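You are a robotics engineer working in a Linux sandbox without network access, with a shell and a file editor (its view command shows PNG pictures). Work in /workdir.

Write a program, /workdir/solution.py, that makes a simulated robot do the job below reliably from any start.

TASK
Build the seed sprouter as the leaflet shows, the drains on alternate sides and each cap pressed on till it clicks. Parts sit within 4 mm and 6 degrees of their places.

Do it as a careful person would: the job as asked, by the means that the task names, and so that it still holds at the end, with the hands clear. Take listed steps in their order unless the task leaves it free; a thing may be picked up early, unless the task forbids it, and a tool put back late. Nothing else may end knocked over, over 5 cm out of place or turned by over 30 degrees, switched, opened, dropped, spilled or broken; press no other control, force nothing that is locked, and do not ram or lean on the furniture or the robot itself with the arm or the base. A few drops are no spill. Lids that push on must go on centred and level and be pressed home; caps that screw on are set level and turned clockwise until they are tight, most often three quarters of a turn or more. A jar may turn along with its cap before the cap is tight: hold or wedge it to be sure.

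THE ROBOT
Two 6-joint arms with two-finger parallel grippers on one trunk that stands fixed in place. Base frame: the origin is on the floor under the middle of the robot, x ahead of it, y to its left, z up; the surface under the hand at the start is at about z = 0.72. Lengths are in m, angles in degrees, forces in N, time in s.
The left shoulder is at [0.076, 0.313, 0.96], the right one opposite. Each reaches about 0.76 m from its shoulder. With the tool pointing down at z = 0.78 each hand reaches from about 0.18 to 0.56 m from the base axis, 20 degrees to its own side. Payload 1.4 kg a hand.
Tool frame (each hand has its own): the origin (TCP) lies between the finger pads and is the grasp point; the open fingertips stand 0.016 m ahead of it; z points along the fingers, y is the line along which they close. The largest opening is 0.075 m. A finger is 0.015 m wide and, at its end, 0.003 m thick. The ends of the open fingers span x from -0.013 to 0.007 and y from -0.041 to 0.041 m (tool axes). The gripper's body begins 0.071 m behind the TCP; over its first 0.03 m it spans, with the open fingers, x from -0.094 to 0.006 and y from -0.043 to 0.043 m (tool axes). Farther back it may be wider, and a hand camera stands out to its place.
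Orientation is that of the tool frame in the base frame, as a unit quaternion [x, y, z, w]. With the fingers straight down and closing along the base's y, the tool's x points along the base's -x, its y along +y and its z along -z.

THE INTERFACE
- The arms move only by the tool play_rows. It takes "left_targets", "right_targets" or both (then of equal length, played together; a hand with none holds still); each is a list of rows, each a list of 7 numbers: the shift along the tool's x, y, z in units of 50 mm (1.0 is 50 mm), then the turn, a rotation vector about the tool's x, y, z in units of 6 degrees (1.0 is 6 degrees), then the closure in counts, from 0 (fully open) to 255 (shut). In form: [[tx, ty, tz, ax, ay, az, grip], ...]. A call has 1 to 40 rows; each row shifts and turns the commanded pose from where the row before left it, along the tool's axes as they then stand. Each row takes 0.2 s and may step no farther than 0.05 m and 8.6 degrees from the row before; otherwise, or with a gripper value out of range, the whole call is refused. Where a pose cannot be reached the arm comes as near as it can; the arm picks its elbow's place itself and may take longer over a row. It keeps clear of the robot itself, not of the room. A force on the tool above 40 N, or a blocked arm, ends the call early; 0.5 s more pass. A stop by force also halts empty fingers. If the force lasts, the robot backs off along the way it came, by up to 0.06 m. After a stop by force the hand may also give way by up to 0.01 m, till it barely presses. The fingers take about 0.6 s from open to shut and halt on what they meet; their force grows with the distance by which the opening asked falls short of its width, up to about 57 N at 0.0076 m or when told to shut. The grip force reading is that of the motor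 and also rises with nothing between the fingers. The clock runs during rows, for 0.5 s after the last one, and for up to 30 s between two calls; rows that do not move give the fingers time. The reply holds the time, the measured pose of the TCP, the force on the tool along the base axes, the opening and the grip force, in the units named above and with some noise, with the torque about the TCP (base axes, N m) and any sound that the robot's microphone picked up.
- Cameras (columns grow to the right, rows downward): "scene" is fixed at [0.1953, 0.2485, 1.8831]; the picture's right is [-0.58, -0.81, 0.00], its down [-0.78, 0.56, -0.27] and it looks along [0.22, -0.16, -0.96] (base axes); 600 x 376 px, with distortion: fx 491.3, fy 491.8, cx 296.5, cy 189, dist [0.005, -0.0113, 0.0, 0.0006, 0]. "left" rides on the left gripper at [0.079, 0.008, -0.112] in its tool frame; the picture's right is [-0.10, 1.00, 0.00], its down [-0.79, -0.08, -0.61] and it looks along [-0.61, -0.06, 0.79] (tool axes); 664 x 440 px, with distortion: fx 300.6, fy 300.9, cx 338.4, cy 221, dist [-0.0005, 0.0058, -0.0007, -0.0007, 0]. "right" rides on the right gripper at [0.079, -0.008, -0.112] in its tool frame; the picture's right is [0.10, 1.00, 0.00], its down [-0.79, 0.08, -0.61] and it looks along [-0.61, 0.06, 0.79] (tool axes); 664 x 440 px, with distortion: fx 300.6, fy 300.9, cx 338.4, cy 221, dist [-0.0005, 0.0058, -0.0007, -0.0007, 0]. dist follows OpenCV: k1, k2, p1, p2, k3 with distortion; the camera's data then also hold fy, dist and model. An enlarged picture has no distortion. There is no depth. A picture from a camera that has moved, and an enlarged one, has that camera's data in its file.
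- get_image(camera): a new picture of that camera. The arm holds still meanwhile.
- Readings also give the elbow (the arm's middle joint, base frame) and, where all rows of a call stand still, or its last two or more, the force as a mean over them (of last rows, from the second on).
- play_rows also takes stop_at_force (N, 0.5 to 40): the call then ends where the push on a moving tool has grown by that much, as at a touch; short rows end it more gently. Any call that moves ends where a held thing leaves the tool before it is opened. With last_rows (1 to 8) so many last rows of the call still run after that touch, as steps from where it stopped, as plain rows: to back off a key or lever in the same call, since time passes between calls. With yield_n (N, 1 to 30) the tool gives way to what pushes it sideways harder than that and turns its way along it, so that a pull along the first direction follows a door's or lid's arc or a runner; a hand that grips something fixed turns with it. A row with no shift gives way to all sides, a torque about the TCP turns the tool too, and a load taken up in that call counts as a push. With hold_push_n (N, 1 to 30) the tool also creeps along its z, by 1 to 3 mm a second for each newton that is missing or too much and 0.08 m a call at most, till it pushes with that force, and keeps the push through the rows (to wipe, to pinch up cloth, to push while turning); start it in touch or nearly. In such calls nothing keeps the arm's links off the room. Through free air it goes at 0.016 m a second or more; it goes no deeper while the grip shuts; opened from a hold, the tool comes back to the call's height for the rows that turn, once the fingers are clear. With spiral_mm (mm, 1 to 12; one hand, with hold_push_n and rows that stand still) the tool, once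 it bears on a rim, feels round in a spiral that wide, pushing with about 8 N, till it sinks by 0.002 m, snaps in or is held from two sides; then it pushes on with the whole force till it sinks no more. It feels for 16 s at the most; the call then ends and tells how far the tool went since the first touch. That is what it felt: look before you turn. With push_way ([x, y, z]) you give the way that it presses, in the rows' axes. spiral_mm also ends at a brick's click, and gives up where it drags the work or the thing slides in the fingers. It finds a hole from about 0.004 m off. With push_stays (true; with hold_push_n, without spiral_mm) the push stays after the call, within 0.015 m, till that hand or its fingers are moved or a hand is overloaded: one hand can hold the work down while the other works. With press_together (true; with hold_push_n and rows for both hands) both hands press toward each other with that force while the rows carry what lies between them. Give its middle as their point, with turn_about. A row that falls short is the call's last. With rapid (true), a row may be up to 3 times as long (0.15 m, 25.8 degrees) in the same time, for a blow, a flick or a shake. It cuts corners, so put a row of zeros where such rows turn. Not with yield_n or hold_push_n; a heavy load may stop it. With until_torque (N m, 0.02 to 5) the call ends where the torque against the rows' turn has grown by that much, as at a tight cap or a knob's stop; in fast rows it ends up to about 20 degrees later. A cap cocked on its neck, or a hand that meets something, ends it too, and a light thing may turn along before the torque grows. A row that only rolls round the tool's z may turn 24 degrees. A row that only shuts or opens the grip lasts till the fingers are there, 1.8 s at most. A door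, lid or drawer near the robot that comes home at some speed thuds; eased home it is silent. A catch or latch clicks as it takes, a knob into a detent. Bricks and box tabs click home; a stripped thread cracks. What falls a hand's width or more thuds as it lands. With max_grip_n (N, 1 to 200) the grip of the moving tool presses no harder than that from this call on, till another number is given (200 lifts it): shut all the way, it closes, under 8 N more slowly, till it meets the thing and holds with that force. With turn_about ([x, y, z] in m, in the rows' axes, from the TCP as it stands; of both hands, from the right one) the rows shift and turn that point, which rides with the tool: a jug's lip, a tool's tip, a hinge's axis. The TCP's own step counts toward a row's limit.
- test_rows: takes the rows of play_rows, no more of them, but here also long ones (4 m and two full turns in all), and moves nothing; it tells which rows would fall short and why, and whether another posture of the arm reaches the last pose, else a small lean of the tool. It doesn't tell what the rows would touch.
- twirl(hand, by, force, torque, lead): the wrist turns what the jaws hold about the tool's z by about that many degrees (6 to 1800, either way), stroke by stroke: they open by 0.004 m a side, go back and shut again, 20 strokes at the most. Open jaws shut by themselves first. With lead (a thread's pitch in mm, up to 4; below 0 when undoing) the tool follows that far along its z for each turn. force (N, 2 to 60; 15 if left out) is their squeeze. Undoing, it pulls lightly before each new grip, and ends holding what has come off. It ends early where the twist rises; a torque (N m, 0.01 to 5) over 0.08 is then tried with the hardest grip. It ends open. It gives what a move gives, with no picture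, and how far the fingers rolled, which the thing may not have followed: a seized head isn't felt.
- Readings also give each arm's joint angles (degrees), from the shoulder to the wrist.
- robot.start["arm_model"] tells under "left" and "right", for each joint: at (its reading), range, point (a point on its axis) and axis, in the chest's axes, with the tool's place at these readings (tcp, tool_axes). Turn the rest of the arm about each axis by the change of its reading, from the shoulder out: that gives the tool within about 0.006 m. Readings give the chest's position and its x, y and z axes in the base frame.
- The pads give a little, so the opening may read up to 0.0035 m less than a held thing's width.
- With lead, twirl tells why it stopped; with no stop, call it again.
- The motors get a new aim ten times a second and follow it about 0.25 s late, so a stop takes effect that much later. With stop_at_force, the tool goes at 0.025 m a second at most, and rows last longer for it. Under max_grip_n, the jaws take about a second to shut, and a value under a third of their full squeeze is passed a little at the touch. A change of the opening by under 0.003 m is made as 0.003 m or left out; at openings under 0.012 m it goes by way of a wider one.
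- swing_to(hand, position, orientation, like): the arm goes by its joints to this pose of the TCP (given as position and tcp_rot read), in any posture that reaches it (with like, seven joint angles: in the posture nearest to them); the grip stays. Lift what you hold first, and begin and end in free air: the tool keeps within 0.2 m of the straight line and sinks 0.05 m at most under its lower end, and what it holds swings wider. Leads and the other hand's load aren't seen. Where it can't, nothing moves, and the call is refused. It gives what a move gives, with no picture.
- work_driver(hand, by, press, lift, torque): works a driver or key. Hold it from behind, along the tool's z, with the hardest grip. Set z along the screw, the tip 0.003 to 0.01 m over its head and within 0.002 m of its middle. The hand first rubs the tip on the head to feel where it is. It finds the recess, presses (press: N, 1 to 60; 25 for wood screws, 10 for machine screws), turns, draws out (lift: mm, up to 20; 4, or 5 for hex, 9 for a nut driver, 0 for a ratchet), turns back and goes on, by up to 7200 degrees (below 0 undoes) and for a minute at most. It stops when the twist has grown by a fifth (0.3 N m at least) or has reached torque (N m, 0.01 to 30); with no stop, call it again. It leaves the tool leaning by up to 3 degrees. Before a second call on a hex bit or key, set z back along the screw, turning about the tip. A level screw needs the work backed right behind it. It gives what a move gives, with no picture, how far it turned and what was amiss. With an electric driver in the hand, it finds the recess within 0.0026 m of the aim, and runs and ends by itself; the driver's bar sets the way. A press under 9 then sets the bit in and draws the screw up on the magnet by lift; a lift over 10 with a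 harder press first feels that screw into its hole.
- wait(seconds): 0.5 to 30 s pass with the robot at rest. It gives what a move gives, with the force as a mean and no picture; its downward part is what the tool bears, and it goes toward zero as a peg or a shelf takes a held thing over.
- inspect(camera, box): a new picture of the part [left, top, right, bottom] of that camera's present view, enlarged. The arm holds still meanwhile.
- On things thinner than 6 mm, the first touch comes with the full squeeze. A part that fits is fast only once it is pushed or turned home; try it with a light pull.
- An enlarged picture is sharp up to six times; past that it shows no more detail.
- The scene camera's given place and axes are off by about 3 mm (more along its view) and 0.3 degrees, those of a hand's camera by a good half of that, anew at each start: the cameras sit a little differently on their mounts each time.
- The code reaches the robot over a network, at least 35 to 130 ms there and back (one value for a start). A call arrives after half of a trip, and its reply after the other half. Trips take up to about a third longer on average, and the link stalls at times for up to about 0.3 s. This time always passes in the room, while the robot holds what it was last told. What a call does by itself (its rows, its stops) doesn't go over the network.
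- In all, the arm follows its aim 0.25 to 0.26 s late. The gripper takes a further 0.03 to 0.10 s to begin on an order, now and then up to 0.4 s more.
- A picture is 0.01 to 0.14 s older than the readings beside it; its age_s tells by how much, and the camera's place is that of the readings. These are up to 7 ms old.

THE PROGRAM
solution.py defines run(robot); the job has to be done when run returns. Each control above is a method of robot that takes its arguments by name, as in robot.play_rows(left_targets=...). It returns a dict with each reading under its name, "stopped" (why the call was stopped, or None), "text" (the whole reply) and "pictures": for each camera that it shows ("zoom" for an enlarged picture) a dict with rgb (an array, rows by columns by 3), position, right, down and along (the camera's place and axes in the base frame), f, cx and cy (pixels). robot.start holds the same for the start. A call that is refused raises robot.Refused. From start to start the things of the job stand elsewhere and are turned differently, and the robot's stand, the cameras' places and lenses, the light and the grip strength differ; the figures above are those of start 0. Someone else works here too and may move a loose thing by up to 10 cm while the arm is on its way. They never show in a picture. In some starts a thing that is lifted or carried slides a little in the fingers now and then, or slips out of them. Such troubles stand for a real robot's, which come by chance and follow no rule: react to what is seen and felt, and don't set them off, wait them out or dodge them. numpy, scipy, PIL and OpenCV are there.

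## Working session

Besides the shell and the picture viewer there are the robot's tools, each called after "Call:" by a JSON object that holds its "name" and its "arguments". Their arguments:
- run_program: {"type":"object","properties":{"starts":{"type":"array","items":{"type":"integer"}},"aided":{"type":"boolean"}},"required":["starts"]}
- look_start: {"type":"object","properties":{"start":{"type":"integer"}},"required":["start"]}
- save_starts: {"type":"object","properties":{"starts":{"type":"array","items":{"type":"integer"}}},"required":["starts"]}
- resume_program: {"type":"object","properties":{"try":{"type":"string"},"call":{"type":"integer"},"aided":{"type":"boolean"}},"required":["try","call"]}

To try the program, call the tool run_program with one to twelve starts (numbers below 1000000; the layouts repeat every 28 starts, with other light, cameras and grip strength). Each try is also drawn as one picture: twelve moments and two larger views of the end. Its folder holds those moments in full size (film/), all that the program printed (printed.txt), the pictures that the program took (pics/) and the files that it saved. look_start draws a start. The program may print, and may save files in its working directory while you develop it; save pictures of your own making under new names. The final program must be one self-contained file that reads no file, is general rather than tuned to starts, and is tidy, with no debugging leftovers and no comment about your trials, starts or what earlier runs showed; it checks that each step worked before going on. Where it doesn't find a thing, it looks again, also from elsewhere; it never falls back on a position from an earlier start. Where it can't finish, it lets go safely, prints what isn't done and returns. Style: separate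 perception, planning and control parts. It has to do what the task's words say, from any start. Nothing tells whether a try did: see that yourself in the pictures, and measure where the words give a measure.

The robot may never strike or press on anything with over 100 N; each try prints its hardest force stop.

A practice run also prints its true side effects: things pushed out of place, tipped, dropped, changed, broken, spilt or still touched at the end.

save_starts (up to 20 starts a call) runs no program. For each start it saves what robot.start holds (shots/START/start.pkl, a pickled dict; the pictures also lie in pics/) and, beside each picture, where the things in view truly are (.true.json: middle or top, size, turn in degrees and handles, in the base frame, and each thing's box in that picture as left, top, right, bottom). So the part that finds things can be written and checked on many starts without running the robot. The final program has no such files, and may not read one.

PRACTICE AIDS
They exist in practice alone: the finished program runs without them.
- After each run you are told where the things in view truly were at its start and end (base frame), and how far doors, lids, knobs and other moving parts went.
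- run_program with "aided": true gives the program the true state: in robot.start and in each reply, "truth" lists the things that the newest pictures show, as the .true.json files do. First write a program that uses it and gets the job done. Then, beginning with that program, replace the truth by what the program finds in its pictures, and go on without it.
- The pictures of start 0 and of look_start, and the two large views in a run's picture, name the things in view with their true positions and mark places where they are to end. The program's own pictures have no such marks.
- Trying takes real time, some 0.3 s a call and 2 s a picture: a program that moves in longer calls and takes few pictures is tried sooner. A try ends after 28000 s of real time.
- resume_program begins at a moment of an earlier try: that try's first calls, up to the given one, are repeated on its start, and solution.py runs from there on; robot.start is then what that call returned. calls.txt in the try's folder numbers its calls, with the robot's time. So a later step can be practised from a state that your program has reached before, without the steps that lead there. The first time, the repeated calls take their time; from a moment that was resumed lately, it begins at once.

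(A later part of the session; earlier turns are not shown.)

```bash
cd /workdir && cat dev/p2_fit.py
```

```text
# ======================================================================================
# Perception
# ======================================================================================


# Each colour's range of hue (degrees), saturation and value.
COLOURS = {"red": ((-22, 14), (0.45, 1), (0.2, 1)), "yellow": ((36, 64), (0.5, 1), (0.4, 1)),
           "wood": ((16, 46), (0.33, 0.9), (0.12, 0.85)), "green": ((72, 150), (0.35, 1), (0.1, 1)),
           "blue": ((190, 230), (0.4, 1), (0.15, 1)), "white": ((-30, 330), (0, 0.22), (0.35, 1))}


def to_hsv(rgb):
    hsv = cv2.cvtColor(np.clip(rgb, 0, 1).astype(np.float32), cv2.COLOR_RGB2HSV)
    hsv[..., 0] = (hsv[..., 0] + 30) % 360 - 30
    return hsv


def resemblance(tones, colour):
    """From 0 to 1: how well these tones pass for the colour, in shade or sheen too."""
    if colour == "wood":
        return np.maximum(resemblance(tones, "yellow"), resemblance(tones, "white"))
    hue, saturation, value = np.moveaxis(to_hsv(tones ** 2), -1, 0)
    if colour == "white":
        return np.clip((0.5 - saturation) / 0.15, 0, 1) * np.clip((value - 0.12) / 0.1, 0, 1)
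    low, high = COLOURS[colour][0]
    return np.clip((saturation - 0.12) / 0.13, 0, 1) * (hue > low - 20) * (hue < high + 15)


class Picture:
    """A camera's view: its lens, the best guess of its true pose, its pixels, and what the grippers hide."""

    def __init__(self, data, camera):
        self.camera = camera
        self.rgb = np.asarray(data["rgb"])
        self.height, self.width = self.rgb.shape[:2]
        u, _, v = np.linalg.svd(np.column_stack([data["right"], data["down"], data["along"]]))
        self.read_pose = pose(u @ v, data["position"])
        self.pose = self.read_pose
        self.focal = np.array([data["f"], data.get("fy", data["f"])], float)
        self.centre = np.array([data["cx"], data["cy"]], float) - 0.5
        self.lens = np.array(data.get("dist", np.zeros(5)), float)
        self.tones = cv2.GaussianBlur(np.sqrt(self.rgb.astype(np.float32) / 255), (0, 0), 0.6)
        self.hidden = np.zeros((self.height, self.width), np.uint8)

    def moved(self, frame):
        """The same lens at another pose, to foresee what it would show."""
        view = copy.copy(self)
        view.pose, view.hidden = frame, np.zeros_like(self.hidden)
        return view

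    @property
    def eye(self):
        return self.pose[:3, 3]

    def project(self, points):
        local = apply(inverse(self.pose), points)
        depth = np.maximum(local[..., 2], 5 * MM)
        x, y = local[..., 0] / depth, local[..., 1] / depth
        k1, k2, p1, p2, k3 = self.lens
        r = np.minimum(x * x + y * y, 3.0)
        gain = 1 + r * (k1 + r * (k2 + r * k3))
        return np.stack([x * gain + p2 * r + 2 * (p1 * x * y + p2 * x * x) * (r < 3),
                         y * gain + p1 * r + 2 * (p2 * x * y + p1 * y * y) * (r < 3)], -1) * self.focal + self.centre

    def rays(self, pixels):
        plain = (np.asarray(pixels, float).reshape(-1, 1, 2) - self.centre) / self.focal
        plain = cv2.undistortPoints(plain, np.eye(3), self.lens).reshape(-1, 2)
        ways = np.c_[plain, np.ones(len(plain))] @ self.pose[:3, :3].T
        return ways / np.linalg.norm(ways, axis=1)[:, None]

    def on_level(self, pixels, z):
        ways = self.rays(pixels)
        return self.eye + ways * ((z - self.eye[2]) / np.minimum(ways[:, 2], -0.02))[:, None]

    def shows(self, pixels, border=3):
        column, row = np.round(np.clip(pixels, -1, 1e4)).astype(int).T
        inside = (column >= border) & (column < self.width - border) & (row >= border) & (row < self.height - border)
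        return inside & (self.hidden[np.clip(row, 0, self.height - 1), np.clip(column, 0, self.width - 1)] == 0)

    def hide(self, hulls, margin):
        """Marks convex bodies (corner points in the base frame), grown by the margin, as hiding."""
        for corners in hulls:
            depth = apply(inverse(self.pose), corners)[:, 2]
            if depth.min() > 15 * MM:
                outline = cv2.convexHull(np.clip(self.project(corners), -5000, 5000).round().astype(np.int32))
                cv2.fillConvexPoly(self.hidden, outline, 1)
                cv2.polylines(self.hidden, [outline], True, 1, max(1, int(2 * margin * self.focal[0] / depth.mean())))


def sample(image, pixels):
    pixels = pixels.astype(np.float32)
    return cv2.remap(image, pixels[..., 0], pixels[..., 1], cv2.INTER_LINEAR, borderMode=cv2.BORDER_REPLICATE)


def visible_edges(picture, shape, frame, others=()):
    """The part's edge points (base frame) that should show, with their tangents and kinds."""
    eye = apply(inverse(frame), picture.eye)
    points, tangents, kinds = shape.edges(eye)
    keep = ~shape.hides(points, eye)
    points = apply(frame, points)
    for other, other_frame in others:
        back = inverse(other_frame)
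        keep &= ~other.hides(apply(back, points), apply(back, picture.eye))
    keep &= picture.shows(picture.project(points)) & ((points - picture.eye) @ picture.pose[:3, 2] > 20 * MM)
    return points[keep], tangents[keep] @ frame[:3, :3].T, kinds[keep]


class EdgeEvidence:
    """For each visible edge point of a part: the picture's edges across it, and how a step moves it."""

    CANDIDATES = 5

    def __init__(self, picture, shape, frame, doubt, others):
        points, tangents, self.kinds = visible_edges(picture, shape, frame, others)
        self.count = len(points)
        if not self.count:
            return
        pixels = picture.project(points)
        along = picture.project(points + 0.1 * MM * tangents) - pixels
        along /= np.linalg.norm(along, axis=1)[:, None] + 1e-12
        across = np.c_[-along[:, 1], along[:, 0]]
        slope = np.stack([((picture.project(points + 0.01 * MM * axis) - pixels) * across).sum(1) / (0.01 * MM)
                          for axis in np.eye(3)], 1)
        self.jacobian = np.c_[slope, np.cross(points - frame[:3, 3], slope)]
        sway = np.sqrt(np.einsum("ni,ij,nj->n", self.jacobian, doubt, self.jacobian))
        self.reach = float(np.clip(2.5 * np.percentile(sway, 80), 4, 45))
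        per_mm = float(np.median(np.linalg.norm(slope, axis=1))) * MM
        self.grain = max(1.0, per_mm / 3.5)
        self.jacobian /= self.grain
        self.worth = np.where(self.kinds == MAIN, 1.0, 0.6)
        back, aside = inverse(frame), slope / np.linalg.norm(slope, axis=1)[:, None] * 0.8 * MM
        covered = [shape.hides(apply(back, points + way * aside), apply(back, picture.eye), behind=True) for way in (-1, 1)]
        self._find_candidates(picture, pixels, along, across, per_mm, covered, shape.colour)

    def _find_candidates(self, picture, pixels, along, across, per_mm, covered, colour):
        gap = int(round(2 * self.grain))
        width = max(3, int(round(2.2 * per_mm)))
        pad = max(gap, width)
        offsets = np.arange(-int(2 * self.reach) - pad, int(2 * self.reach) + pad + 1) * 0.5
        line = pixels[:, None] + across[:, None] * offsets[None, :, None]
        profile = np.mean([sample(picture.tones, line + along[:, None] * a) for a in (-3, -1.5, 0, 1.5, 3)], axis=0)
        size = len(offsets)

        def part(shift):
            return profile[:, pad + shift:size - pad + shift]

        response = np.linalg.norm(part(gap) - part(-gap), axis=2)
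        groove = np.minimum(part(width).sum(2), part(-width).sum(2)) - part(0).sum(2)
        smooth = (part(width) + part(-width)).sum(2) / 2 - part(0).sum(2)
        ring = self.kinds == RING
        response[ring] = np.maximum(smooth, 0)[ring]
        peaks = np.zeros_like(response)
        peaks[:, 1:-1] = response[:, 1:-1] * ((response[:, 1:-1] > response[:, :-2]) & (response[:, 1:-1] >= response[:, 2:]))
        peaks[ring] *= (groove > 0.3 * smooth)[ring]
        coloured = resemblance(profile, colour)
        for way, side in zip((-1, 1), covered):
            peaks[side] *= coloured[side, pad + way * pad:size - pad + way * pad]
        best = np.clip(np.argsort(-peaks, axis=1)[:, :self.CANDIDATES], 1, peaks.shape[1] - 2)
        rows = np.arange(len(peaks))[:, None]
        before, at, after = response[rows, best - 1], response[rows, best], response[rows, best + 1]
        fine = np.clip(0.5 * (before - after) / np.minimum(before - 2 * at + after, -1e-9), -0.5, 0.5)
        self.offsets = offsets[pad + best] + 0.5 * fine
        strength = peaks[rows, best] ** 2
        found = pixels[:, None] + across[:, None] * self.offsets[..., None]
        self.weights = strength / (strength + 0.016 ** 2) * picture.shows(found.reshape(-1, 2), 1).reshape(best.shape)
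        self.offsets = (self.offsets / self.grain).astype(np.float32)

    def likeness(self, steps, width, stride=1):
        """For each step, edge point and candidate: how well they agree."""
        moved = (steps @ self.jacobian[::stride].T).astype(np.float32)
        miss = self.offsets[None, ::stride] - moved[:, :, None]
        return self.weights[::stride] * np.exp(-0.5 * np.minimum((miss / width) ** 2, 40))

    def gain(self, steps, width, stride):
        return 0.25 * stride * np.log(self.likeness(steps, width, stride).max(2) + 0.25) @ self.worth[::stride]

    def normal_equations(self, steps, width):
        like = self.likeness(steps, width)
        share = like / (like.sum(2, keepdims=True) + 0.15) * (self.worth / (4 * max(width, 0.7) ** 2))[:, None]
        return (self.jacobian.T * share.sum(2)[:, None]) @ self.jacobian, (share * self.offsets).sum(2) @ self.jacobian


class Fit:
    """A fitted pose, what the picture tells of it, and the share of each kind of edge that was found.

    Information and pull are the two sides of the normal equations for the step from the guess.
    """

    def __init__(self, guess, frame, information, pull, kinds, support):
        self.guess, self.frame, self.information, self.pull = guess, frame, information, pull
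        self.seen = int((kinds == MAIN).sum())
        self.main, self.minor, self.rings = (float(support[kinds == kind].mean()) if (kinds == kind).sum() > 5 else 0.0
                                             for kind in (MAIN, MINOR, RING))


def fit_edges(picture, shape, guess, doubt, others=()):
    """Fits the part's pose to the edges in the picture. Doubt is the covariance of the guess."""
    belief = np.linalg.inv(doubt)
    frame, search = guess, doubt
    result = Fit(guess, guess, np.zeros((6, 6)), np.zeros(6), np.zeros(0), np.zeros(0))
    for turn in range(3):
        evidence = EdgeEvidence(picture, shape, frame, search, others)
        if evidence.count < 12:
            break
        home, reach = step_between(frame, guess), evidence.reach / evidence.grain

        def merit(steps, width, stride=1):
            away = steps - home
            return evidence.gain(steps, width, stride) - 0.5 * np.einsum("ki,ij,kj->k", away, belief, away)

        steps, widths = np.zeros((1, 6)), (1.2, 0.8, 0.6, 0.6)
        if turn == 0 and reach > 4.5:
            draws = np.random.default_rng(0).standard_normal((1500, 6)) * np.linspace(0.2, 1.1, 1500)[:, None]
            draws = draws @ np.linalg.cholesky(search).T
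            coarse = max(1.5, reach / 7)
            ranked = np.argsort(-merit(draws, coarse, max(1, evidence.count // 130)))
            steps, widths = np.vstack([steps, draws[ranked[:15]]]), np.geomspace(coarse, 0.6, 12)
        for width in widths:
            information, pull = evidence.normal_equations(steps, width)
            steps = np.linalg.solve(information + belief, (pull + belief @ home)[..., None])[..., 0]
        best = int(np.argmax(merit(steps, 0.8)))
        frame = nudged(frame, steps[best])
        result = Fit(guess, frame, information[best], (information[best] + belief) @ step_between(guess, frame),
                     evidence.kinds, evidence.likeness(steps[best:best + 1], 1.0)[0].max(1))
        search = np.linalg.inv(information[best] + belief)
    return result
```

```bash
cd /workdir && cat dev/p3_find.py dev/p4_world.py
```

```text
TABLE_LOW, TABLE_HIGH = np.array([0.13, -0.62]), np.array([0.93, 0.80])


def colour_masks(picture):
    """Where each colour shows, once the camera's cast is taken out."""
    rgb = cv2.GaussianBlur(picture.rgb.astype(np.float32) / 255, (0, 0), 0.6)
    grey = rgb[(rgb.min(2) > 0.72 * rgb.max(2)) & (rgb.min(2) > 0.3)]
    if len(grey) > 2000:
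        cast = np.median(grey, axis=0)
        rgb = rgb * (cast.mean() / cast)
    hsv = to_hsv(rgb)
    return {name: cv2.inRange(hsv, *np.array(ranges, float).T) // 255 for name, ranges in COLOURS.items()}


class TopView:
    """A picture laid out on a level plane, with the direction and strength of its edges."""

    CELL = 2.5 * MM

    def __init__(self, picture, z):
        self.z = z
        grid = np.stack(np.meshgrid(*(np.arange(a, b, self.CELL) for a, b in zip(TABLE_LOW, TABLE_HIGH)), [z]), -1)[:, :, 0]
        self.pixels = picture.project(grid)
        ahead = (grid - picture.eye) @ picture.pose[:3, 2] > 30 * MM
        self.shown = (picture.shows(self.pixels.reshape(-1, 2)).reshape(ahead.shape) & ahead).astype(np.uint8)
        self.shown = cv2.erode(self.shown, np.ones((3, 3), np.uint8)).astype(np.float32)
        top = cv2.GaussianBlur(sample(picture.tones, self.pixels), (0, 0), 0.5)
        dx, dy = (cv2.Sobel(top, cv2.CV_32F, a, 1 - a, scale=1 / 8) for a in (1, 0))
        xx, yy, xy = (dx * dx).sum(2), (dy * dy).sum(2), (dx * dy).sum(2)
        self.doubled = np.dstack([xx - yy, 2 * xy]) * (self.shown / (xx + yy + 0.012 ** 2))[..., None]

    def rectangles(self, half_x, half_y, count):
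        """The best places for a rectangle of this size: (score, frame), best first."""
        height, width = self.shown.shape
        best, best_yaw = np.zeros((height, width), np.float32), np.zeros((height, width), np.float32)
        for yaw in np.arange(0, 90 if half_x == half_y else 180, 6) * DEG:
            score = self._score(yaw, half_x, half_y)
            best_yaw[score > best] = yaw
            best = np.maximum(best, score)
        best = cv2.GaussianBlur(best, (0, 0), 1.0)
        found = []
        for _ in range(count):
            _, score, _, (column, row) = cv2.minMaxLoc(best)
            found.append((score, upright(*(TABLE_LOW + self.CELL * np.array([column, row])), TABLE, best_yaw[row, column])))
            cv2.circle(best, (column, row), int(20 * MM / self.CELL), 0, -1)
        return found

    def _score(self, yaw, half_x, half_y):
        height, width = self.shown.shape
        size = int(math.hypot(height, width))
        warp = cv2.getRotationMatrix2D((width / 2, height / 2), yaw / DEG, 1)
        warp[:, 2] += ((size - width) / 2, (size - height) / 2)
        aligned = self.doubled @ np.array([math.cos(2 * yaw), math.sin(2 * yaw)], np.float32)
        aligned, shown = (cv2.warpAffine(image, warp, (size, size)) for image in (aligned, self.shown))
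        sides = []
        for sign, axis, across, along in ((1, 1, half_x, half_y), (-1, 0, half_y, half_x)):
            window = (1, int(1.8 * along / self.CELL))[::sign]
            share = cv2.blur(shown, window)
            line = (cv2.blur(np.maximum(sign * aligned, 0) ** 3, window) + 0.06) / (share + 0.2) * 1.2
            line = cv2.dilate(line, np.ones((1, 5)[::sign], np.uint8))
            sides += [np.roll(line, way * round(across / self.CELL), axis) for way in (-1, 1)]
        return cv2.warpAffine(np.prod(sides, axis=0) ** 0.25, warp, (width, height), flags=cv2.WARP_INVERSE_MAP)

    def share(self, mask, frame, half):
        """The share of a square's shown area that the mask covers."""
        steps = np.linspace(-half, half, 12)
        points = apply(frame, np.stack(np.meshgrid(steps, steps, [0.0]), -1).reshape(-1, 3))
        cells = ((points[:, :2] - TABLE_LOW) / self.CELL)[None]
        shown = sample(self.shown, cells)
        return float((sample(mask, sample(self.pixels, cells)) * shown).sum() / (shown.sum() + 20))


def rectangle_sightings(picture, masks, shapes):
    """Where the larger parts may stand: (shape, pixel, height of that pixel's point, yaw), best first."""
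    sightings = []
    for z, half_x, half_y, colours, least in ((44, 64, 64, ("green", "blue", "white"), 0.5), (9, 65, 65, ("white",), 0.5),
                                              (8, 58, 45, ("wood",), 0.25)):
        group = [s for s in shapes if s.colour in colours and s is not DIVIDER and (s.size[2] > 41 * MM) == (z > 40)]
        if group:
            view = TopView(picture, TABLE + z * MM)
            for score, frame in view.rectangles(half_x * MM, half_y * MM, 12):
                pixel = picture.project(frame[:3, 3] + z * MM * UP)
                sightings += [(score, shape, pixel, z * MM, yaw_of(frame)) for shape in group
                              if score > 0.42 and view.share(masks[shape.colour], frame, 40 * MM) > least]
    return [sighting[1:] for sighting in sorted(sightings, key=lambda sighting: -sighting[0])]


def cap_sightings(picture, masks, shapes):
    """Spots of a cap's colour and size, in the form of rectangle_sightings."""
    sightings = []
    for shape in (shape for shape in shapes if shape in CAPS):
        _, _, stats, centres = cv2.connectedComponentsWithStats(masks[shape.colour] & (1 - picture.hidden))
        for area, pixel in zip(stats[1:, cv2.CC_STAT_AREA], centres[1:]):
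            place = picture.on_level(pixel, TABLE + shape.middle[2])[0]
            way = place - picture.eye
            slant = way @ picture.pose[:3, 2] / length(way)
            expected = shape.size[0] * shape.size[2] * 1.15 * (picture.focal[0] / length(way)) ** 2 / slant ** 3
            if 0.45 < area / expected < 1.7 and np.all((place[:2] > TABLE_LOW) & (place[:2] < TABLE_HIGH)):
                sightings.append((shape, pixel, shape.middle[2], 0.0))
    return sightings
class Part:
    """One part. Its frame is in the base frame, or in the tool frame while a hand holds it."""

    def __init__(self, shape, frame, states):
        self.shape, self.frame, self.states = shape, frame, states
        self.hand = None
        self.built = False


class World:
    """A Kalman filter over the parts' poses and over how far the hands and cameras are from their readings.

    A hand's error is made of offsets of its joints, a fixed offset in its own frame, and a sway
    that fades and is drawn anew as the arm moves.
    """

    JOINTS = np.diag((np.array([0.4, 0.7, 0.8, 0.8, 0.8, 1.5]) * DEG) ** 2)
    OFFSET = spread(4 * MM, 3 * DEG)
    SWAY = spread(2 * MM, 0.7 * DEG)
    SWAY_FADES = 45 * DEG
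    FIT_FLAW = spread(0.25 * MM, 0.15 * DEG)
    FIT_TRUST = 0.3

    def __init__(self, start):
        self.doubt = np.zeros((0, 0))
        self.states = {hand: self._grow(block_diag(self.JOINTS, self.OFFSET, self.SWAY)) for hand in HANDS}
        self.states["scene"] = self._grow(spread(4 * MM, 0.3 * DEG))
        self.error = np.zeros(len(self.doubt))
        self.parts, self.read, self.opening, self.force = [], {}, {}, {}
        self.note(start)
        self.lens = {camera: Picture(data, camera) for camera, data in start["pictures"].items()}
        self.given_mount = {hand: inverse(self.read[hand]) @ self.lens[hand].read_pose for hand in HANDS}
        self.mount = dict(self.given_mount)

    def _grow(self, doubt):
        self.doubt = block_diag(self.doubt, doubt) if len(self.doubt) else doubt
        return np.arange(len(self.doubt) - len(doubt), len(self.doubt))

    def _remap(self, states, rows, noise):
        """Replaces these states by linear combinations of all states, plus noise."""
        change = np.eye(len(self.doubt))
        change[states] = rows
        self.doubt = change @ self.doubt @ change.T
        self.doubt[np.ix_(states, states)] += noise

    def _rows(self, states, block):
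        rows = np.zeros((6, len(self.doubt)))
        rows[:, states] = block
        return rows

    def note(self, reply):
        """Takes in the readings of a reply."""
        for hand in HANDS:
            read = pose(Rotation.from_quat(reply[hand + "_tcp_rot"]).as_matrix(), reply[hand + "_position"])
            moved = length(self.joints(hand) - ARMS[hand].solve(read)) if hand in self.read else 0.0
            if moved > 0.3 * DEG:
                kept, sway = math.exp(-moved / self.SWAY_FADES), self.states[hand][12:]
                self.error[sway] *= kept
                self._remap(sway, self._rows(sway, kept * np.eye(6)), (1 - kept ** 2) * self.SWAY)
            self.read[hand], self.opening[hand] = read, reply[hand + "_opening"]
            self.force[hand] = np.array(reply[hand + "_force"])

    def joints(self, hand):
        return ARMS[hand].solve(self.read[hand])

    def _error_basis(self, hand, read):
        turn = read[:3, :3]
        return np.hstack([ARMS[hand].jacobian(ARMS[hand].solve(read)), block_diag(turn, turn), np.eye(6)])

    def tool(self, hand, read=None):
        """Where the tool truly is, now or at another reading."""
        read = self.read[hand] if read is None else read
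        return nudged(read, self._error_basis(hand, read) @ self.error[self.states[hand]])

    def reading_for(self, hand, tool):
        """The reading at which the tool is truly at this pose."""
        read = self.read[hand]
        for _ in range(2):
            read = tool @ inverse(self.tool(hand, read)) @ read
        return read

    def camera_pose(self, camera):
        if camera in HANDS:
            return self.tool(camera) @ self.mount[camera]
        return nudged(self.lens[camera].read_pose, self.error[self.states[camera]])

    def frame(self, part):
        return self.tool(part.hand) @ part.frame if part.hand else part.frame

    def bodies(self, without=()):
        return [(part.shape, self.frame(part)) for part in self.parts if part not in without]

    def loose(self, shape=None):
        return [part for part in self.parts if not part.built and not part.hand and shape in (None, part.shape)]

    def held(self, hand):
        return next((part for part in self.parts if part.hand == hand), None)

    def mask(self, picture, tools=None):
        """Marks what the grippers hide in the picture, where they are or at the given poses."""
        for hand in HANDS:
            tool = (tools or {}).get(hand, self.tool(hand))
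            picture.hide([apply(tool, hull) for hull in gripper_hulls(self.opening[hand])],
                         (2 if hand == picture.camera else 3) * MM)
        return picture

    def view(self, camera):
        """What the camera should show now."""
        return self.mask(self.lens[camera].moved(self.camera_pose(camera)))

    def adopt(self, camera, data):
        """Makes a picture of a camera's reply."""
        picture = Picture(data, camera)
        if camera in HANDS:
            self.read[camera] = picture.read_pose @ inverse(self.given_mount[camera])
        picture.pose = self.camera_pose(camera)
        return self.mask(picture)

    def _carrier_rows(self, carrier, point):
        """How the states move a point that rides on a hand or on the scene camera."""
        if carrier in HANDS:
            block = lever(self.tool(carrier)[:3, 3], point) @ self._error_basis(carrier, self.read[carrier])
        else:
            block = lever(self.camera_pose(carrier)[:3, 3], point)
        return self._rows(self.states[carrier], block)

    def _part_rows(self, part):
        if not part.hand:
            return self._rows(part.states, np.eye(6))
        turn = self.tool(part.hand)[:3, :3]
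        return self._rows(part.states, block_diag(turn, turn)) + self._carrier_rows(part.hand, self.frame(part)[:3, 3])

    def _seen_rows(self, camera, part):
        return self._part_rows(part) - self._carrier_rows(camera, self.frame(part)[:3, 3])

    def camera_doubt(self, camera, point):
        rows = self._carrier_rows(camera, point)
        return rows @ self.doubt @ rows.T

    def seen_doubt(self, camera, part, slack=None):
        """The covariance of the part's pose as this camera sees it, were it loosened by the slack."""
        rows = self._seen_rows(camera, part)
        doubt = rows @ self.doubt @ rows.T + self.FIT_FLAW
        return doubt if slack is None else doubt + rows[:, part.states] @ slack @ rows[:, part.states].T

    def absorb(self, picture, part, fit):
        """Corrects all states by a fit of this part in this picture."""
        rows, information = self._seen_rows(picture.camera, part), self.FIT_TRUST * fit.information
        pull = self.FIT_TRUST * fit.pull + information @ step_between(self.frame(part), fit.guess)
        gain = self.doubt @ rows.T @ np.linalg.inv(np.eye(6) + information @ self.seen_doubt(picture.camera, part))
        change = gain @ pull
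        self.doubt -= gain @ information @ rows @ self.doubt
        self.doubt = (self.doubt + self.doubt.T) / 2
        self.error += change[:len(self.error)]
        for other in self.parts:
            other.frame = nudged(other.frame, change[other.states])
        picture.pose = self.camera_pose(picture.camera)

    def add(self, shape, frame, doubt):
        self.parts.append(Part(shape, frame, self._grow(doubt)))
        return self.parts[-1]

    def loosen(self, part, doubt):
        """The part may have moved by this much."""
        self.doubt[np.ix_(part.states, part.states)] += doubt

    def reset(self, part, frame, doubt):
        """Forgets what was known of the part's pose."""
        part.frame = frame
        self._remap(part.states, 0.0, doubt)

    def centre_jaws(self, hand, offset):
        """The jaws meet this far along the tool's y from where its camera was thought to have them."""
        back = pose(None, (0, -offset, 0))
        self.error[self.states[hand][7]] += offset
        self.mount[hand] = back @ self.mount[hand]
        self.held(hand).frame = back @ self.held(hand).frame

    def hand_over(self, part, hand):
        """From now on the part rides on this hand, or with None stands in the room, where it is now."""
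        frame, rows = self.frame(part), self._part_rows(part)
        if hand:
            back = self.tool(hand)[:3, :3].T
            rows = block_diag(back, back) @ (rows - self._carrier_rows(hand, frame[:3, 3]))
            frame = inverse(self.tool(hand)) @ frame
        part.hand, part.frame = hand, frame
        self._remap(part.states, rows, 0.0)


ON_TABLE = spread((60 * MM, 60 * MM, 0.2 * MM), (0.1 * DEG, 0.1 * DEG, 20 * DEG))


def shown_share(picture, shape, frame, others=()):
    """The share of the part's main edges, of those facing the camera, that the picture should show."""
    eye = apply(inverse(frame), picture.eye)
    points, _, kinds = shape.edges(eye)
    facing = (kinds[~shape.hides(points, eye)] == MAIN).sum()
    return (visible_edges(picture, shape, frame, others)[2] == MAIN).sum() / max(facing, 1)


class Eyes:
    """Takes pictures, finds parts in them and keeps the world up to date."""

    def __init__(self, robot, world):
        self.robot, self.world = robot, world

    def picture(self, camera):
        return self.world.adopt(camera, self.robot.get_image(camera=camera)["pictures"][camera])

    def close_up(self, camera, points, margin):
        """An enlarged picture round these points, as far as they are in view."""
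        view = self.world.view(camera)
        size = np.array([view.width, view.height], float)
        pixels = view.project(points)
        pad = margin * view.focal[0] / length(points.mean(0) - view.eye)
        low, high = np.clip(pixels.min(0) - pad, 0, size), np.clip(pixels.max(0) + pad, 0, size)
        half = size / 2 * np.clip(((high - low) / size).max(), 1 / 6, 1)
        if half[0] > 0.45 * size[0]:
            return self.picture(camera)
        middle = np.clip((low + high) / 2, half, size - half)
        box = [int(round(value)) for value in np.r_[middle - half, middle + half]]
        return self.world.adopt(camera, self.robot.inspect(camera=camera, box=box)["pictures"]["zoom"])

    def fit(self, picture, part, slack=None, least=0.5):
        """Fits a known part. Tells whether it was there, or None if too little of it should show.

        Slack is how far the part may have been displaced; it counts only if the picture speaks for it.
        """
        world = self.world
        frame, others = world.frame(part), world.bodies(without=[part])
        fit = fit_edges(picture, part.shape, frame, 2 * world.seen_doubt(picture.camera, part), others)
        if slack is not None and fit.seen >= 20 and fit.main < 0.9:
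            wider = fit_edges(picture, part.shape, frame, 2 * world.seen_doubt(picture.camera, part, slack), others)
            if wider.seen >= 20 and wider.main > max(fit.main + 0.07, least):
                world.loosen(part, slack)
                fit = wider
        if fit.seen < 20:
            return None
        if fit.main < least:
            return False
        world.absorb(picture, part, fit)
        return True

    def look(self, camera, part, slack=None, least=0.5):
        """Measures the part in an enlarged picture. Tells what fit tells."""
        world = self.world
        points, _, kinds = visible_edges(world.view(camera), part.shape, world.frame(part), world.bodies(without=[part]))
        if (kinds == MAIN).sum() < 20:
            return None
        sway = np.sqrt(np.diag(world.seen_doubt(camera, part, slack))[:3]).max()
        return self.fit(self.close_up(camera, points, 5 * MM + 2.5 * sway), part, slack, least)

    def scan(self, camera, wanted):
        """Looks over all that the camera shows for the wanted shapes, and adds those it finds."""
        world, picture = self.world, self.picture(camera)
        known, wanted, masks = list(world.parts), list(wanted), colour_masks(picture)
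        self._confirm_all(picture, rectangle_sightings(picture, masks, set(wanted)), wanted)
        known = [part for part in known if part.shape not in CAPS and self._well_shown(picture, part.shape, world.frame(part), [part])]
        for part in sorted(known, key=lambda part: length(world.frame(part)[:3, 3] - picture.eye))[:2]:
            self.look(camera, part)
        picture.pose = world.camera_pose(camera)
        self._confirm_all(picture, cap_sightings(picture, masks, set(wanted)), wanted)

    def _confirm_all(self, picture, sightings, wanted):
        for sighting in sightings:
            if sighting[0] in wanted and self._confirm(picture, *sighting):
                wanted.remove(sighting[0])

    def _well_shown(self, picture, shape, frame, without=()):
        way = frame[:3, 3] - picture.eye
        return -way[2] > 0.42 * length(way) and shown_share(picture, shape, frame, self.world.bodies(without)) > 0.62

    def _confirm(self, picture, shape, pixel, height, yaw):
        """Checks a sighting, first in its own picture and then in an enlarged one, and adds the part."""
        world = self.world
        picture.pose = world.camera_pose(picture.camera)
        place = picture.on_level(pixel, TABLE + height)[0]
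        guess = upright(place[0], place[1], TABLE, yaw)
        unsure = world.camera_doubt(picture.camera, place)
        if self._taken(shape, guess, math.sqrt(unsure[0, 0] + unsure[1, 1])) or not self._well_shown(picture, shape, guess):
            return False
        ray = (place - picture.eye) / (place - picture.eye)[2]
        doubt = 2 * block_diag(np.outer(ray, ray) * unsure[2, 2], unsure[3:5, 3:5], 0.0)
        doubt += spread((4 * MM, 4 * MM, 0.5 * MM), (0.2 * DEG, 0.2 * DEG, 3 * DEG))
        if shape not in CAPS:
            rough = fit_edges(picture, shape, guess, doubt, world.bodies())
            if rough.main < 0.45:
                return False
            guess, doubt = rough.frame, np.linalg.inv(0.03 * rough.information + np.linalg.inv(doubt))
        close = self.close_up(picture.camera, apply(guess, shape.corners), 10 * MM)
        fit = fit_edges(close, shape, guess, doubt, world.bodies())
        if shape in TRAYS:
            fits = sorted((fit_edges(close, shape, fit.frame @ pose(rot_z(turn * 90 * DEG)), spread(MM, 0.5 * DEG), world.bodies())
                           for turn in range(4)), key=lambda fit: -fit.rings)
            if fits[0].rings < 1.4 * fits[1].rings:
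                return False
            fit = fits[0]
        if fit.seen < 30 or fit.main < 0.66 or shape not in CAPS and fit.minor < 0.45:
            return False
        world.absorb(close, world.add(shape, levelled(fit.frame, TABLE), ON_TABLE), fit)
        return True

    def _taken(self, shape, frame, doubt):
        """Whether a known part stands at that place."""
        for other, other_frame in self.world.bodies():
            apart = length((frame - other_frame)[:2, 3])
            if apart < 0.4 * (shape.size[0] + other.size[0]) + (2 * doubt if other is shape else 0):
                return True
        return False
```

```bash
cd /workdir && cat dev/p5_plan.py dev/p6_motion.py
```

```text
# ======================================================================================
# Planning
# ======================================================================================

PAD_MIDDLE = 8 * MM
PICK_HEIGHTS = np.array([0, 30, 70]) * MM
FAR = 80 * MM


def pinch(point, heading, lean):
    """The tool pose that has the middle of the pads at this point (mm and degrees)."""
    return tool_pose(np.array(point) * MM, heading * DEG, lean * DEG) @ pose(None, (0, 0, -PAD_MIDDLE))


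class Grasps:
    """The ways to hold a shape. Tools holds poses in the part's frame, by grasp and by turn of symmetry."""

    def __init__(self, shape, width, ways):
        self.width = width * MM
        self.approach, self.release = self.width + 15 * MM, max(self.width + 8 * MM, 14 * MM)
        self.turns = np.array([pose(rot_z(turn)) for turn in np.arange(0, 359 * DEG, shape.period or 15 * DEG)])
        self.tools = self.turns[None] @ np.array([tool for tool, _ in ways])[:, None]
        self.costs = np.array([cost for _, cost in ways])


@functools.lru_cache(maxsize=None)
def grasps_of(shape):
    leans = (0, 10, 20, 30, 38, 45, 49, 52, 55)
    if shape in TRAYS:
        return Grasps(shape, 3, [(pose(rot_z(side * DEG)) @ pinch((offset, 63.5, 30), heading, lean),
                                    (lean / 40) ** 2 + (offset / 45) ** 2)
                                   for side in (0, 90, 180, 270) for heading in (0, 180)
                                   for offset in (-44, -24, 0, 24, 44) for lean in (0, 10, 20, 30, 38, 45)])
    if shape is DIVIDER:
        return Grasps(shape, 3, [(pinch((0, offset, 17), 90, lean), (lean / 35) ** 2 + (offset / 25) ** 2)
                                 for offset in (-22, -11, 0, 11, 22) for lean in leans])
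    if shape is LID:
        return Grasps(shape, 32, [(pinch((0, 0, 24.5), heading, lean), (lean / 45) ** 2)
                                  for heading in range(0, 90, 10) for lean in leans + (58,)])
    height = 15 if shape is SIPHON_CAP else 13
    return Grasps(shape, shape.size[0] / MM, [(pinch((0, 0, height), 0, lean), (lean / 30) ** 2) for lean in leans])


class Seat:
    """Where a part is to go: a pose on a base part, or on the table when there is no base.

    Gates are the heights over the seat just before the part meets an edge that it has to pass, from
    the top down. At the entry's height it is free.
    """

    def __init__(self, base, offset, gates, entry):
        self.base, self.offset, self.gates, self.entry = base, offset, gates, entry
        self.heights = np.array([0.0, gates[-1], entry, max(entry, 45 * MM)])

    @property
    def frame(self):
        return self.base.frame @ self.offset if self.base else self.offset

    def turned(self, turn):
        return Seat(self.base, self.offset @ turn, self.gates, self.entry)


def table_seat(frame):
    return Seat(None, frame, [6 * MM], PICK_HEIGHTS[-1])


class Carry:
    """One hand takes a part with a grasp (the tool in the part's frame) and brings it to a seat."""

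    def __init__(self, cost, hand, grasp, seat):
        self.cost, self.hand, self.grasp, self.seat = cost, hand, grasp, seat


def gaps(points, bodies):
    """Each point's distance from the table and from the nearest body, up to FAR."""
    flat = points.reshape(-1, 3)
    result, low, high = np.minimum(flat[:, 2] - TABLE, FAR), flat.min(0), flat.max(0)
    for shape, frame in bodies:
        corners = apply(frame, shape.corners)
        if np.all(corners.max(0) > low - FAR) and np.all(corners.min(0) < high + FAR):
            local = apply(inverse(frame), flat)
            near = (np.abs(local - shape.middle) < shape.size / 2 + FAR).all(1)
            if near.any():
                result[near] = np.minimum(result[near], shape.distance(local[near]))
    return result.reshape(points.shape[:-1])


class Planner:
    """Chooses grasps, lookouts and routes. It keeps the arms over the ground that the parts stood on."""

    def __init__(self, world):
        self.world = world
        self.ground = np.array([(x, y) for x in (-0.2, 0.3) for y in (-0.45, 0.45)])
        self.fence = None

    def mark_ground(self):
        """Adds the parts' present places to the ground that is known to be free of tall things."""
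        self.ground = np.vstack([self.ground] + [apply(part.frame, part.shape.corners)[:, :2] for part in self.world.loose()])
        self.fence = ConvexHull(self.ground).equations

    def overhang(self, points):
        """How far beyond the known ground the points are."""
        if self.fence is None:
            return np.zeros(points.shape[:-1])
        return (points[..., :2] @ self.fence[:, :2].T + self.fence[:, 2]).max(-1)

    def _error(self, hand):
        return inverse(self.world.read[hand]) @ self.world.tool(hand)

    def joints(self, hand, tools):
        return ARMS[hand].solve(tools @ inverse(self._error(hand)))

    def cloud(self, hand, joints, opening, load=None, stride=1):
        """For each posture the points that cover arm, gripper and load, and the room each needs."""
        points, room = (values[::stride] for values in gripper_cloud(round(opening, 3)))
        if load:
            outline = apply(load.frame, load.shape.points[load.shape.kinds != RING][::3])
            points, room = np.vstack([points, outline]), np.r_[room, np.zeros(len(outline))]
        balls = ARMS[hand].balls(joints)
        points = apply(ARMS[hand].chain(joints)[0] @ self._error(hand), points)
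        return np.concatenate([points, balls], 1), np.r_[room, np.full(balls.shape[1], LINK_RADIUS)]

    def arm_gaps(self, hand, joints):
        """A function that gives the distance of points from this arm in any of these postures."""
        points, room = self.cloud(hand, joints, self.world.opening[hand], self.world.held(hand), stride=3)
        trees = [(cKDTree(points[:, chosen].reshape(-1, 3)), radius)
                 for chosen, radius in ((room < LINK_RADIUS, 8 * MM), (room >= LINK_RADIUS, LINK_RADIUS))]
        return lambda places: np.min([tree.query(places, distance_upper_bound=0.16)[0] - radius for tree, radius in trees], 0)

    def clearance(self, hand):
        """How far the arm and its load are from the table and the parts."""
        world, load = self.world, self.world.held(hand)
        points, room = self.cloud(hand, world.joints(hand)[None], world.opening[hand], load, stride=3)
        return (gaps(points, world.bodies(without=[load])) - room).min()

    def strain(self, hand, tools, heights=(0.0,)):
        """The cost of the postures for each tool pose raised by these heights; infinite out of reach."""
        joints = self.joints(hand, np.stack([shifted(tools, height * UP) for height in heights]))
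        slack = ARMS[hand].slack(joints).min(0) / DEG
        cost = 2 * np.maximum(1 - slack / 22, 0) ** 2 + (joints[0, ..., 5] / 2.2) ** 2 + (joints[0, ..., 4] / 1.2) ** 2
        return np.where(slack > 2.5, cost, np.inf)

    def risk(self, hand, tool, heights, opening, bodies, least=1.5 * MM):
        """The cost of how near the hand comes to things on its way straight down to this pose."""
        points, room = self.cloud(hand, self.joints(hand, np.stack([shifted(tool, height * UP) for height in heights])), opening)
        gap = (gaps(points, bodies + [(STAND, pose())]) - room).min()
        beyond = max((self.overhang(points) + room).max() - 10 * MM, 0)
        return np.inf if gap < least or beyond > 70 * MM else 4 * math.exp(-gap / (3 * MM)) + (beyond / (30 * MM)) ** 2

    def _safest(self, hand, tools, strains, heights, opening, bodies, bound):
        """Of these tool poses the one of least strain and risk, as cost and index."""
        best = (np.inf, None)
        for index in np.argsort(strains):
            if strains[index] >= min(bound, best[0]):
                break
            best = min(best, (strains[index] + self.risk(hand, tools[index], heights, opening, bodies), index), key=lambda pair: pair[0])
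        return best

    def carry(self, shape, start, seat, bodies, bound=np.inf):
        """The best single carry from start to the seat, or None. Bodies are the other parts."""
        grasps, best = grasps_of(shape), None
        picks, places = start @ grasps.tools, seat.frame @ grasps.tools
        for hand in HANDS:
            taking, leaving = self.strain(hand, picks, PICK_HEIGHTS), self.strain(hand, places, seat.heights)
            least = grasps.costs + taking.min(1) + leaving.min(1)
            for way in np.argsort(least):
                if least[way] >= bound:
                    break
                cost, pick = self._safest(hand, picks[way], taking[way], PICK_HEIGHTS, grasps.approach,
                                          bodies + [(shape, start)], bound - least[way] + taking[way].min())
                if pick is None or cost == np.inf:
                    continue
                cost += grasps.costs[way]
                more, place = self._safest(hand, places[way], leaving[way], seat.heights, grasps.release,
                                           bodies + [(shape, seat.frame)], bound - cost)
                if cost + more < bound:
                    bound = cost + more
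                    best = Carry(bound, hand, grasps.tools[way, pick], seat.turned(grasps.turns[place] @ grasps.turns[pick].T))
        return best

    def placing(self, part, seats):
        """Of these seats, turned in any way that suits the held part, the one that its hand reaches best; or None."""
        grasps, bodies = grasps_of(part.shape), self.world.bodies(without=[part])
        seats = [seat.turned(turn) for seat in seats for turn in grasps.turns]
        tools = [seat.frame @ inverse(part.frame) for seat in seats]
        strains = [self.strain(part.hand, tool, seat.heights) for seat, tool in zip(seats, tools)]
        best, bound = None, np.inf
        for index in np.argsort(strains):
            if strains[index] >= bound:
                break
            cost = strains[index] + self.risk(part.hand, tools[index], seats[index].heights, grasps.release, bodies, 0.0)
            if cost < bound:
                best, bound = seats[index], cost
        return best

    def rests(self, shape, near, bodies):
        """Seats on free places of the table."""
        return [table_seat(upright(spot[0], spot[1], TABLE, yaw)) for spot in self.free_spots(shape, near, bodies)
                for yaw in np.arange(0, shape.period or DEG, 45 * DEG)]

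    def free_spots(self, shape, near, bodies):
        """A few places on the table, well within reach, with room for the part whichever way it is turned."""
        grid = np.array([(x, y, TABLE + 15 * MM) for x in np.arange(0.28, 0.64, 0.02) for y in np.arange(-0.4, 0.56, 0.02)])
        radius = length(shape.size[:2]) / 2
        room = np.min([other.distance(apply(inverse(frame), grid)) - (45 * MM if other in (DISH, *CAPS) else 30 * MM)
                       for other, frame in bodies], 0)
        grid = grid[(room > radius - 15 * MM * (shape not in CAPS)) & (self.overhang(grid) < -radius)]
        reach = np.min([np.linalg.norm(grid[:, :2] - arm.base[:2], axis=1) for arm in ARMS.values()], 0)
        spots = []
        for spot in grid[np.argsort(np.abs(reach - 0.38) + 0.2 * np.linalg.norm(grid - near, axis=1))]:
            if len(spots) < 4 and all(length(spot - other) > 0.09 for other in spots):
                spots.append(spot)
        return spots

    def relay(self, shape, start, seat, bodies, bound=np.inf):
        """The first carry of the best way that sets the part down on the table once, or None."""
        best, detour = None, 2.5
        for rest in self.rests(shape, start[:3, 3], bodies):
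            second = self.carry(shape, rest.frame, seat, bodies, bound - detour)
            first = second and self.carry(shape, start, rest, bodies, bound - detour - second.cost)
            if first:
                first.cost = bound = first.cost + second.cost + detour
                best = first
        return best

    def lookout(self, hand, part, seat):
        """A pose from which this hand's camera watches the other hand bring the part to its seat, or None."""
        world, worker = self.world, part.hand
        frames = np.stack([shifted(seat.frame, height * UP) for height in seat.heights])
        tools = frames @ inverse(part.frame)
        apart = self.arm_gaps(worker, np.vstack([self.joints(worker, tools), world.joints(worker)]))
        target = frames[1, :3, 3] + part.shape.middle / 2
        bearing = math.atan2(*(target - ARMS[hand].base)[1::-1])
        along = (tools[1] @ world.mount[worker])[:3, 3] - target
        along = math.atan2(along[1], along[0])
        poses, costs = [], []
        for side, slope, distance, turn, above in itertools.product(range(-75, 76, 15), (32, 42, 52, 62), (0.23, 0.28, 0.33, 0.39),
                                                                    (-26, 0, 26), (10, 22)):
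            heading = bearing + side * DEG
            tool = tool_pose(target, heading + turn * DEG, (52 - slope + above) * DEG)
            sight = rot_z(heading) @ rot_y(slope * DEG)[:, 0]
            poses.append(shifted(tool, -distance * sight - tool[:3, :3] @ world.mount[hand][:3, 3]))
            costs.append(8 * (distance - 0.23) + ((slope - 46) / 22) ** 2 + math.cos(heading - along) ** 2 * (part.shape not in TRAYS))
        poses = np.array(poses)
        costs = np.array(costs) + self.strain(hand, poses)
        bodies, best, bound = world.bodies(without=[part]), None, np.inf
        for index in np.argsort(costs):
            if costs[index] >= bound:
                break
            points, room = self.cloud(hand, self.joints(hand, poses[index][None]), 0.0, stride=4)
            if (apart(points) - room).min() < 35 * MM or (self.overhang(points) + room).max() > 30 * MM \
                    or (gaps(points, bodies + [(STAND, pose())]) - room).min() < 35 * MM:
                continue
            view = world.mask(world.lens[hand].moved(poses[index] @ world.mount[hand]), {hand: poses[index], worker: tools[1]})
            cost = costs[index] + 4 * (1 - shown_share(view, part.shape, frames[1], bodies))
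            cost += 3 * (1 - shown_share(view, seat.base.shape, seat.base.frame))
            if cost < bound:
                best, bound = poses[index], cost
        return best

    def route(self, hand, reading):
        """Readings that lead the hand, with what it holds, through free air to this one; or None."""
        world, arm, other = self.world, ARMS[hand], other_hand(hand)
        load, start, goal = world.held(hand), world.joints(hand), arm.solve(reading)
        bodies = world.bodies(without=[load, world.held(other)]) + [(STAND, pose())]
        apart = self.arm_gaps(other, world.joints(other)[None])

        def leg(first, last):
            return np.linspace(first, last, 2 + int(np.abs(last - first).max() / (3 * DEG)))

        def measure(joints):
            points, room = self.cloud(hand, joints, world.opening[hand], load, stride=4)
            gap = np.minimum(gaps(points, bodies), apart(points) - 5 * MM) - room
            return gap.min(), (self.overhang(points) + room).max()

        def lack(first, last):
            gap, beyond = measure(leg(first, last))
            return max(least - gap, 0.3 * (beyond - most), 0.0)

        def detours(joints):
            vias = [joints] + [np.clip(joints + np.array([0, back, fold, -back - fold, 0, 0]) * DEG, arm.LOW + 3 * DEG, arm.HIGH - 3 * DEG)
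                               for back in (-7, -15, -26, -40, -58) for fold in (-15, 0, 15, 35)]
            return [(via, lack(joints, via)) for via in vias]

        ends = measure(np.stack([start, goal]))
        least, most = min(25 * MM, ends[0] - 2 * MM), max(ends[1], 0) + 12 * MM
        best, bound = None, 1.0 + (least - min(6 * MM, least)) / (5 * MM) * 3
        ways = [(length(a - start) + length(b - a) + length(goal - b) - length(goal - start), max(lack_a, lack_b), a, b)
                for (a, lack_a), (b, lack_b) in itertools.product(detours(start), detours(goal))] if lack(start, goal) else [(0, 0, start, goal)]
        bound += 2
        for extra, lacking, a, b in sorted(ways, key=lambda way: way[0] + 600 * way[1]):
            if extra + 600 * lacking >= bound:
                break
            cost = extra + 600 * max(lacking, lack(a, b))
            if cost < bound:
                best, bound = np.vstack([leg(start, a), leg(a, b), leg(b, goal)]), cost
        return None if best is None else arm.chain(best)[0]
# ======================================================================================
# Control
# ======================================================================================


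class Mishap(Exception):
    """Something went wrong that another attempt may mend."""


def size_of(miss, radius=0.07):
    """How far a step moves a thing of this radius, with its height counting half."""
    return max(length(miss[:2]), abs(miss[2]) / 2, radius * length(miss[3:]))


class Motion:
    """Moves one arm at a time, by rows that lead from its present reading to the wanted ones."""

    ROW_SHIFT, ROW_TURN, ROWS = 46 * MM, 8.2 * DEG, 40
    HOP = 8 * MM

    def __init__(self, robot, world, planner):
        self.robot, self.world, self.planner = robot, world, planner
        self.closure = {hand: 0 for hand in HANDS}
        self.lag = {hand: 0.0 for hand in HANDS}
        self.clicked = False

    def play(self, hand, steps):
        """Plays steps (shift and turn in the tool's axes), and listens."""
        rows = [[float(v) for v in np.r_[step[:3] / (50 * MM), step[3:] / (6 * DEG)]] + [self.closure[hand]] for step in steps]
        try:
            reply = self.robot.play_rows(**{hand + "_targets": rows})
        except self.robot.Refused as refusal:
            raise Mishap(f"a move of the {hand} arm was refused: {refusal}") from refusal
        self.world.note(reply)
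        heard = [line for line in reply["text"].splitlines() if line.startswith("heard")]
        self.clicked |= any(word in line for line in heard for word in ("snap", "click"))
        if reply["stopped"]:
            self.lag[hand] = 0.0
            raise Mishap(f"the {hand} arm was stopped: {reply['stopped']}")

    def walk(self, hand, readings):
        """Goes from the present reading to each of these, a row for each."""
        frames = [self.world.read[hand]] + list(readings)
        steps = [step_between(pose(), inverse(a) @ b) for a, b in zip(frames, frames[1:])]
        for first in range(0, len(steps), self.ROWS):
            self.play(hand, steps[first:first + self.ROWS])

    def eased(self, frames, pace):
        """Readings, one for a row, that pass along these frames, easing in and out."""
        steps = [step_between(a, b) for a, b in zip(frames, frames[1:])]
        effort = np.r_[0, np.cumsum([max(length(s[:3]) / self.ROW_SHIFT, length(s[3:]) / self.ROW_TURN, 1e-6) for s in steps])]
        shares = np.linspace(0, 1, 3 + int(1.5 * effort[-1] / pace))[1:]
        marks = np.interp(effort[-1] * (shares - np.sin(2 * math.pi * shares) / (4 * math.pi)), effort, np.arange(len(frames)))
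        indices = np.minimum(marks.astype(int), len(steps) - 1)
        return [nudged(frames[index], (mark - index) * steps[index]) for index, mark in zip(indices, marks)]

    def settle(self, hand, tool, within, tries=2):
        """Brings the tool to this pose, always from above, so that the joints' friction acts the same way."""
        goal = self.world.reading_for(hand, tool)
        for _ in range(tries):
            read = self.world.read[hand]
            if size_of(step_between(read, goal)) < within:
                break
            over = shifted(goal, self.HOP * UP)
            pause = [over] if over[2, 3] > read[2, 3] else []
            self.walk(hand, self.eased([read, over], 0.35) + pause + self.eased([over, goal], 0.2))

    def lift(self, hand, height):
        read = self.world.read[hand]
        self.walk(hand, self.eased([read, shifted(read, (height + self.lag[hand]) * UP)], 0.35))
        self.lag[hand] = 0.0

    def sink(self, hand, depth):
        """Aims the tool straight down by a small depth, and adds up how far it stays behind."""
        read = self.world.read[hand]
        self.walk(hand, [shifted(read, -share * depth * UP) for share in (0.5, 1.0)])
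        self.lag[hand] = max(0.0, self.lag[hand] + depth - (read - self.world.read[hand])[2, 3])

    def travel(self, hand, tool):
        """Brings the tool through free air to this pose."""
        read, goal = self.world.read[hand], self.world.reading_for(hand, tool)
        if size_of(step_between(read, goal), 0.15) > 8 * MM:
            route = self.planner.route(hand, goal)
            if route is None:
                raise Mishap(f"no free way for the {hand} arm")
            self.walk(hand, self.eased([read, *route], 1.0))

    def grip(self, hand, opening):
        closure = int(round(255 * (1 - opening / WIDEST)))
        if closure != self.closure[hand]:
            self.closure[hand] = closure
            self.play(hand, np.zeros((2, 6)))
```

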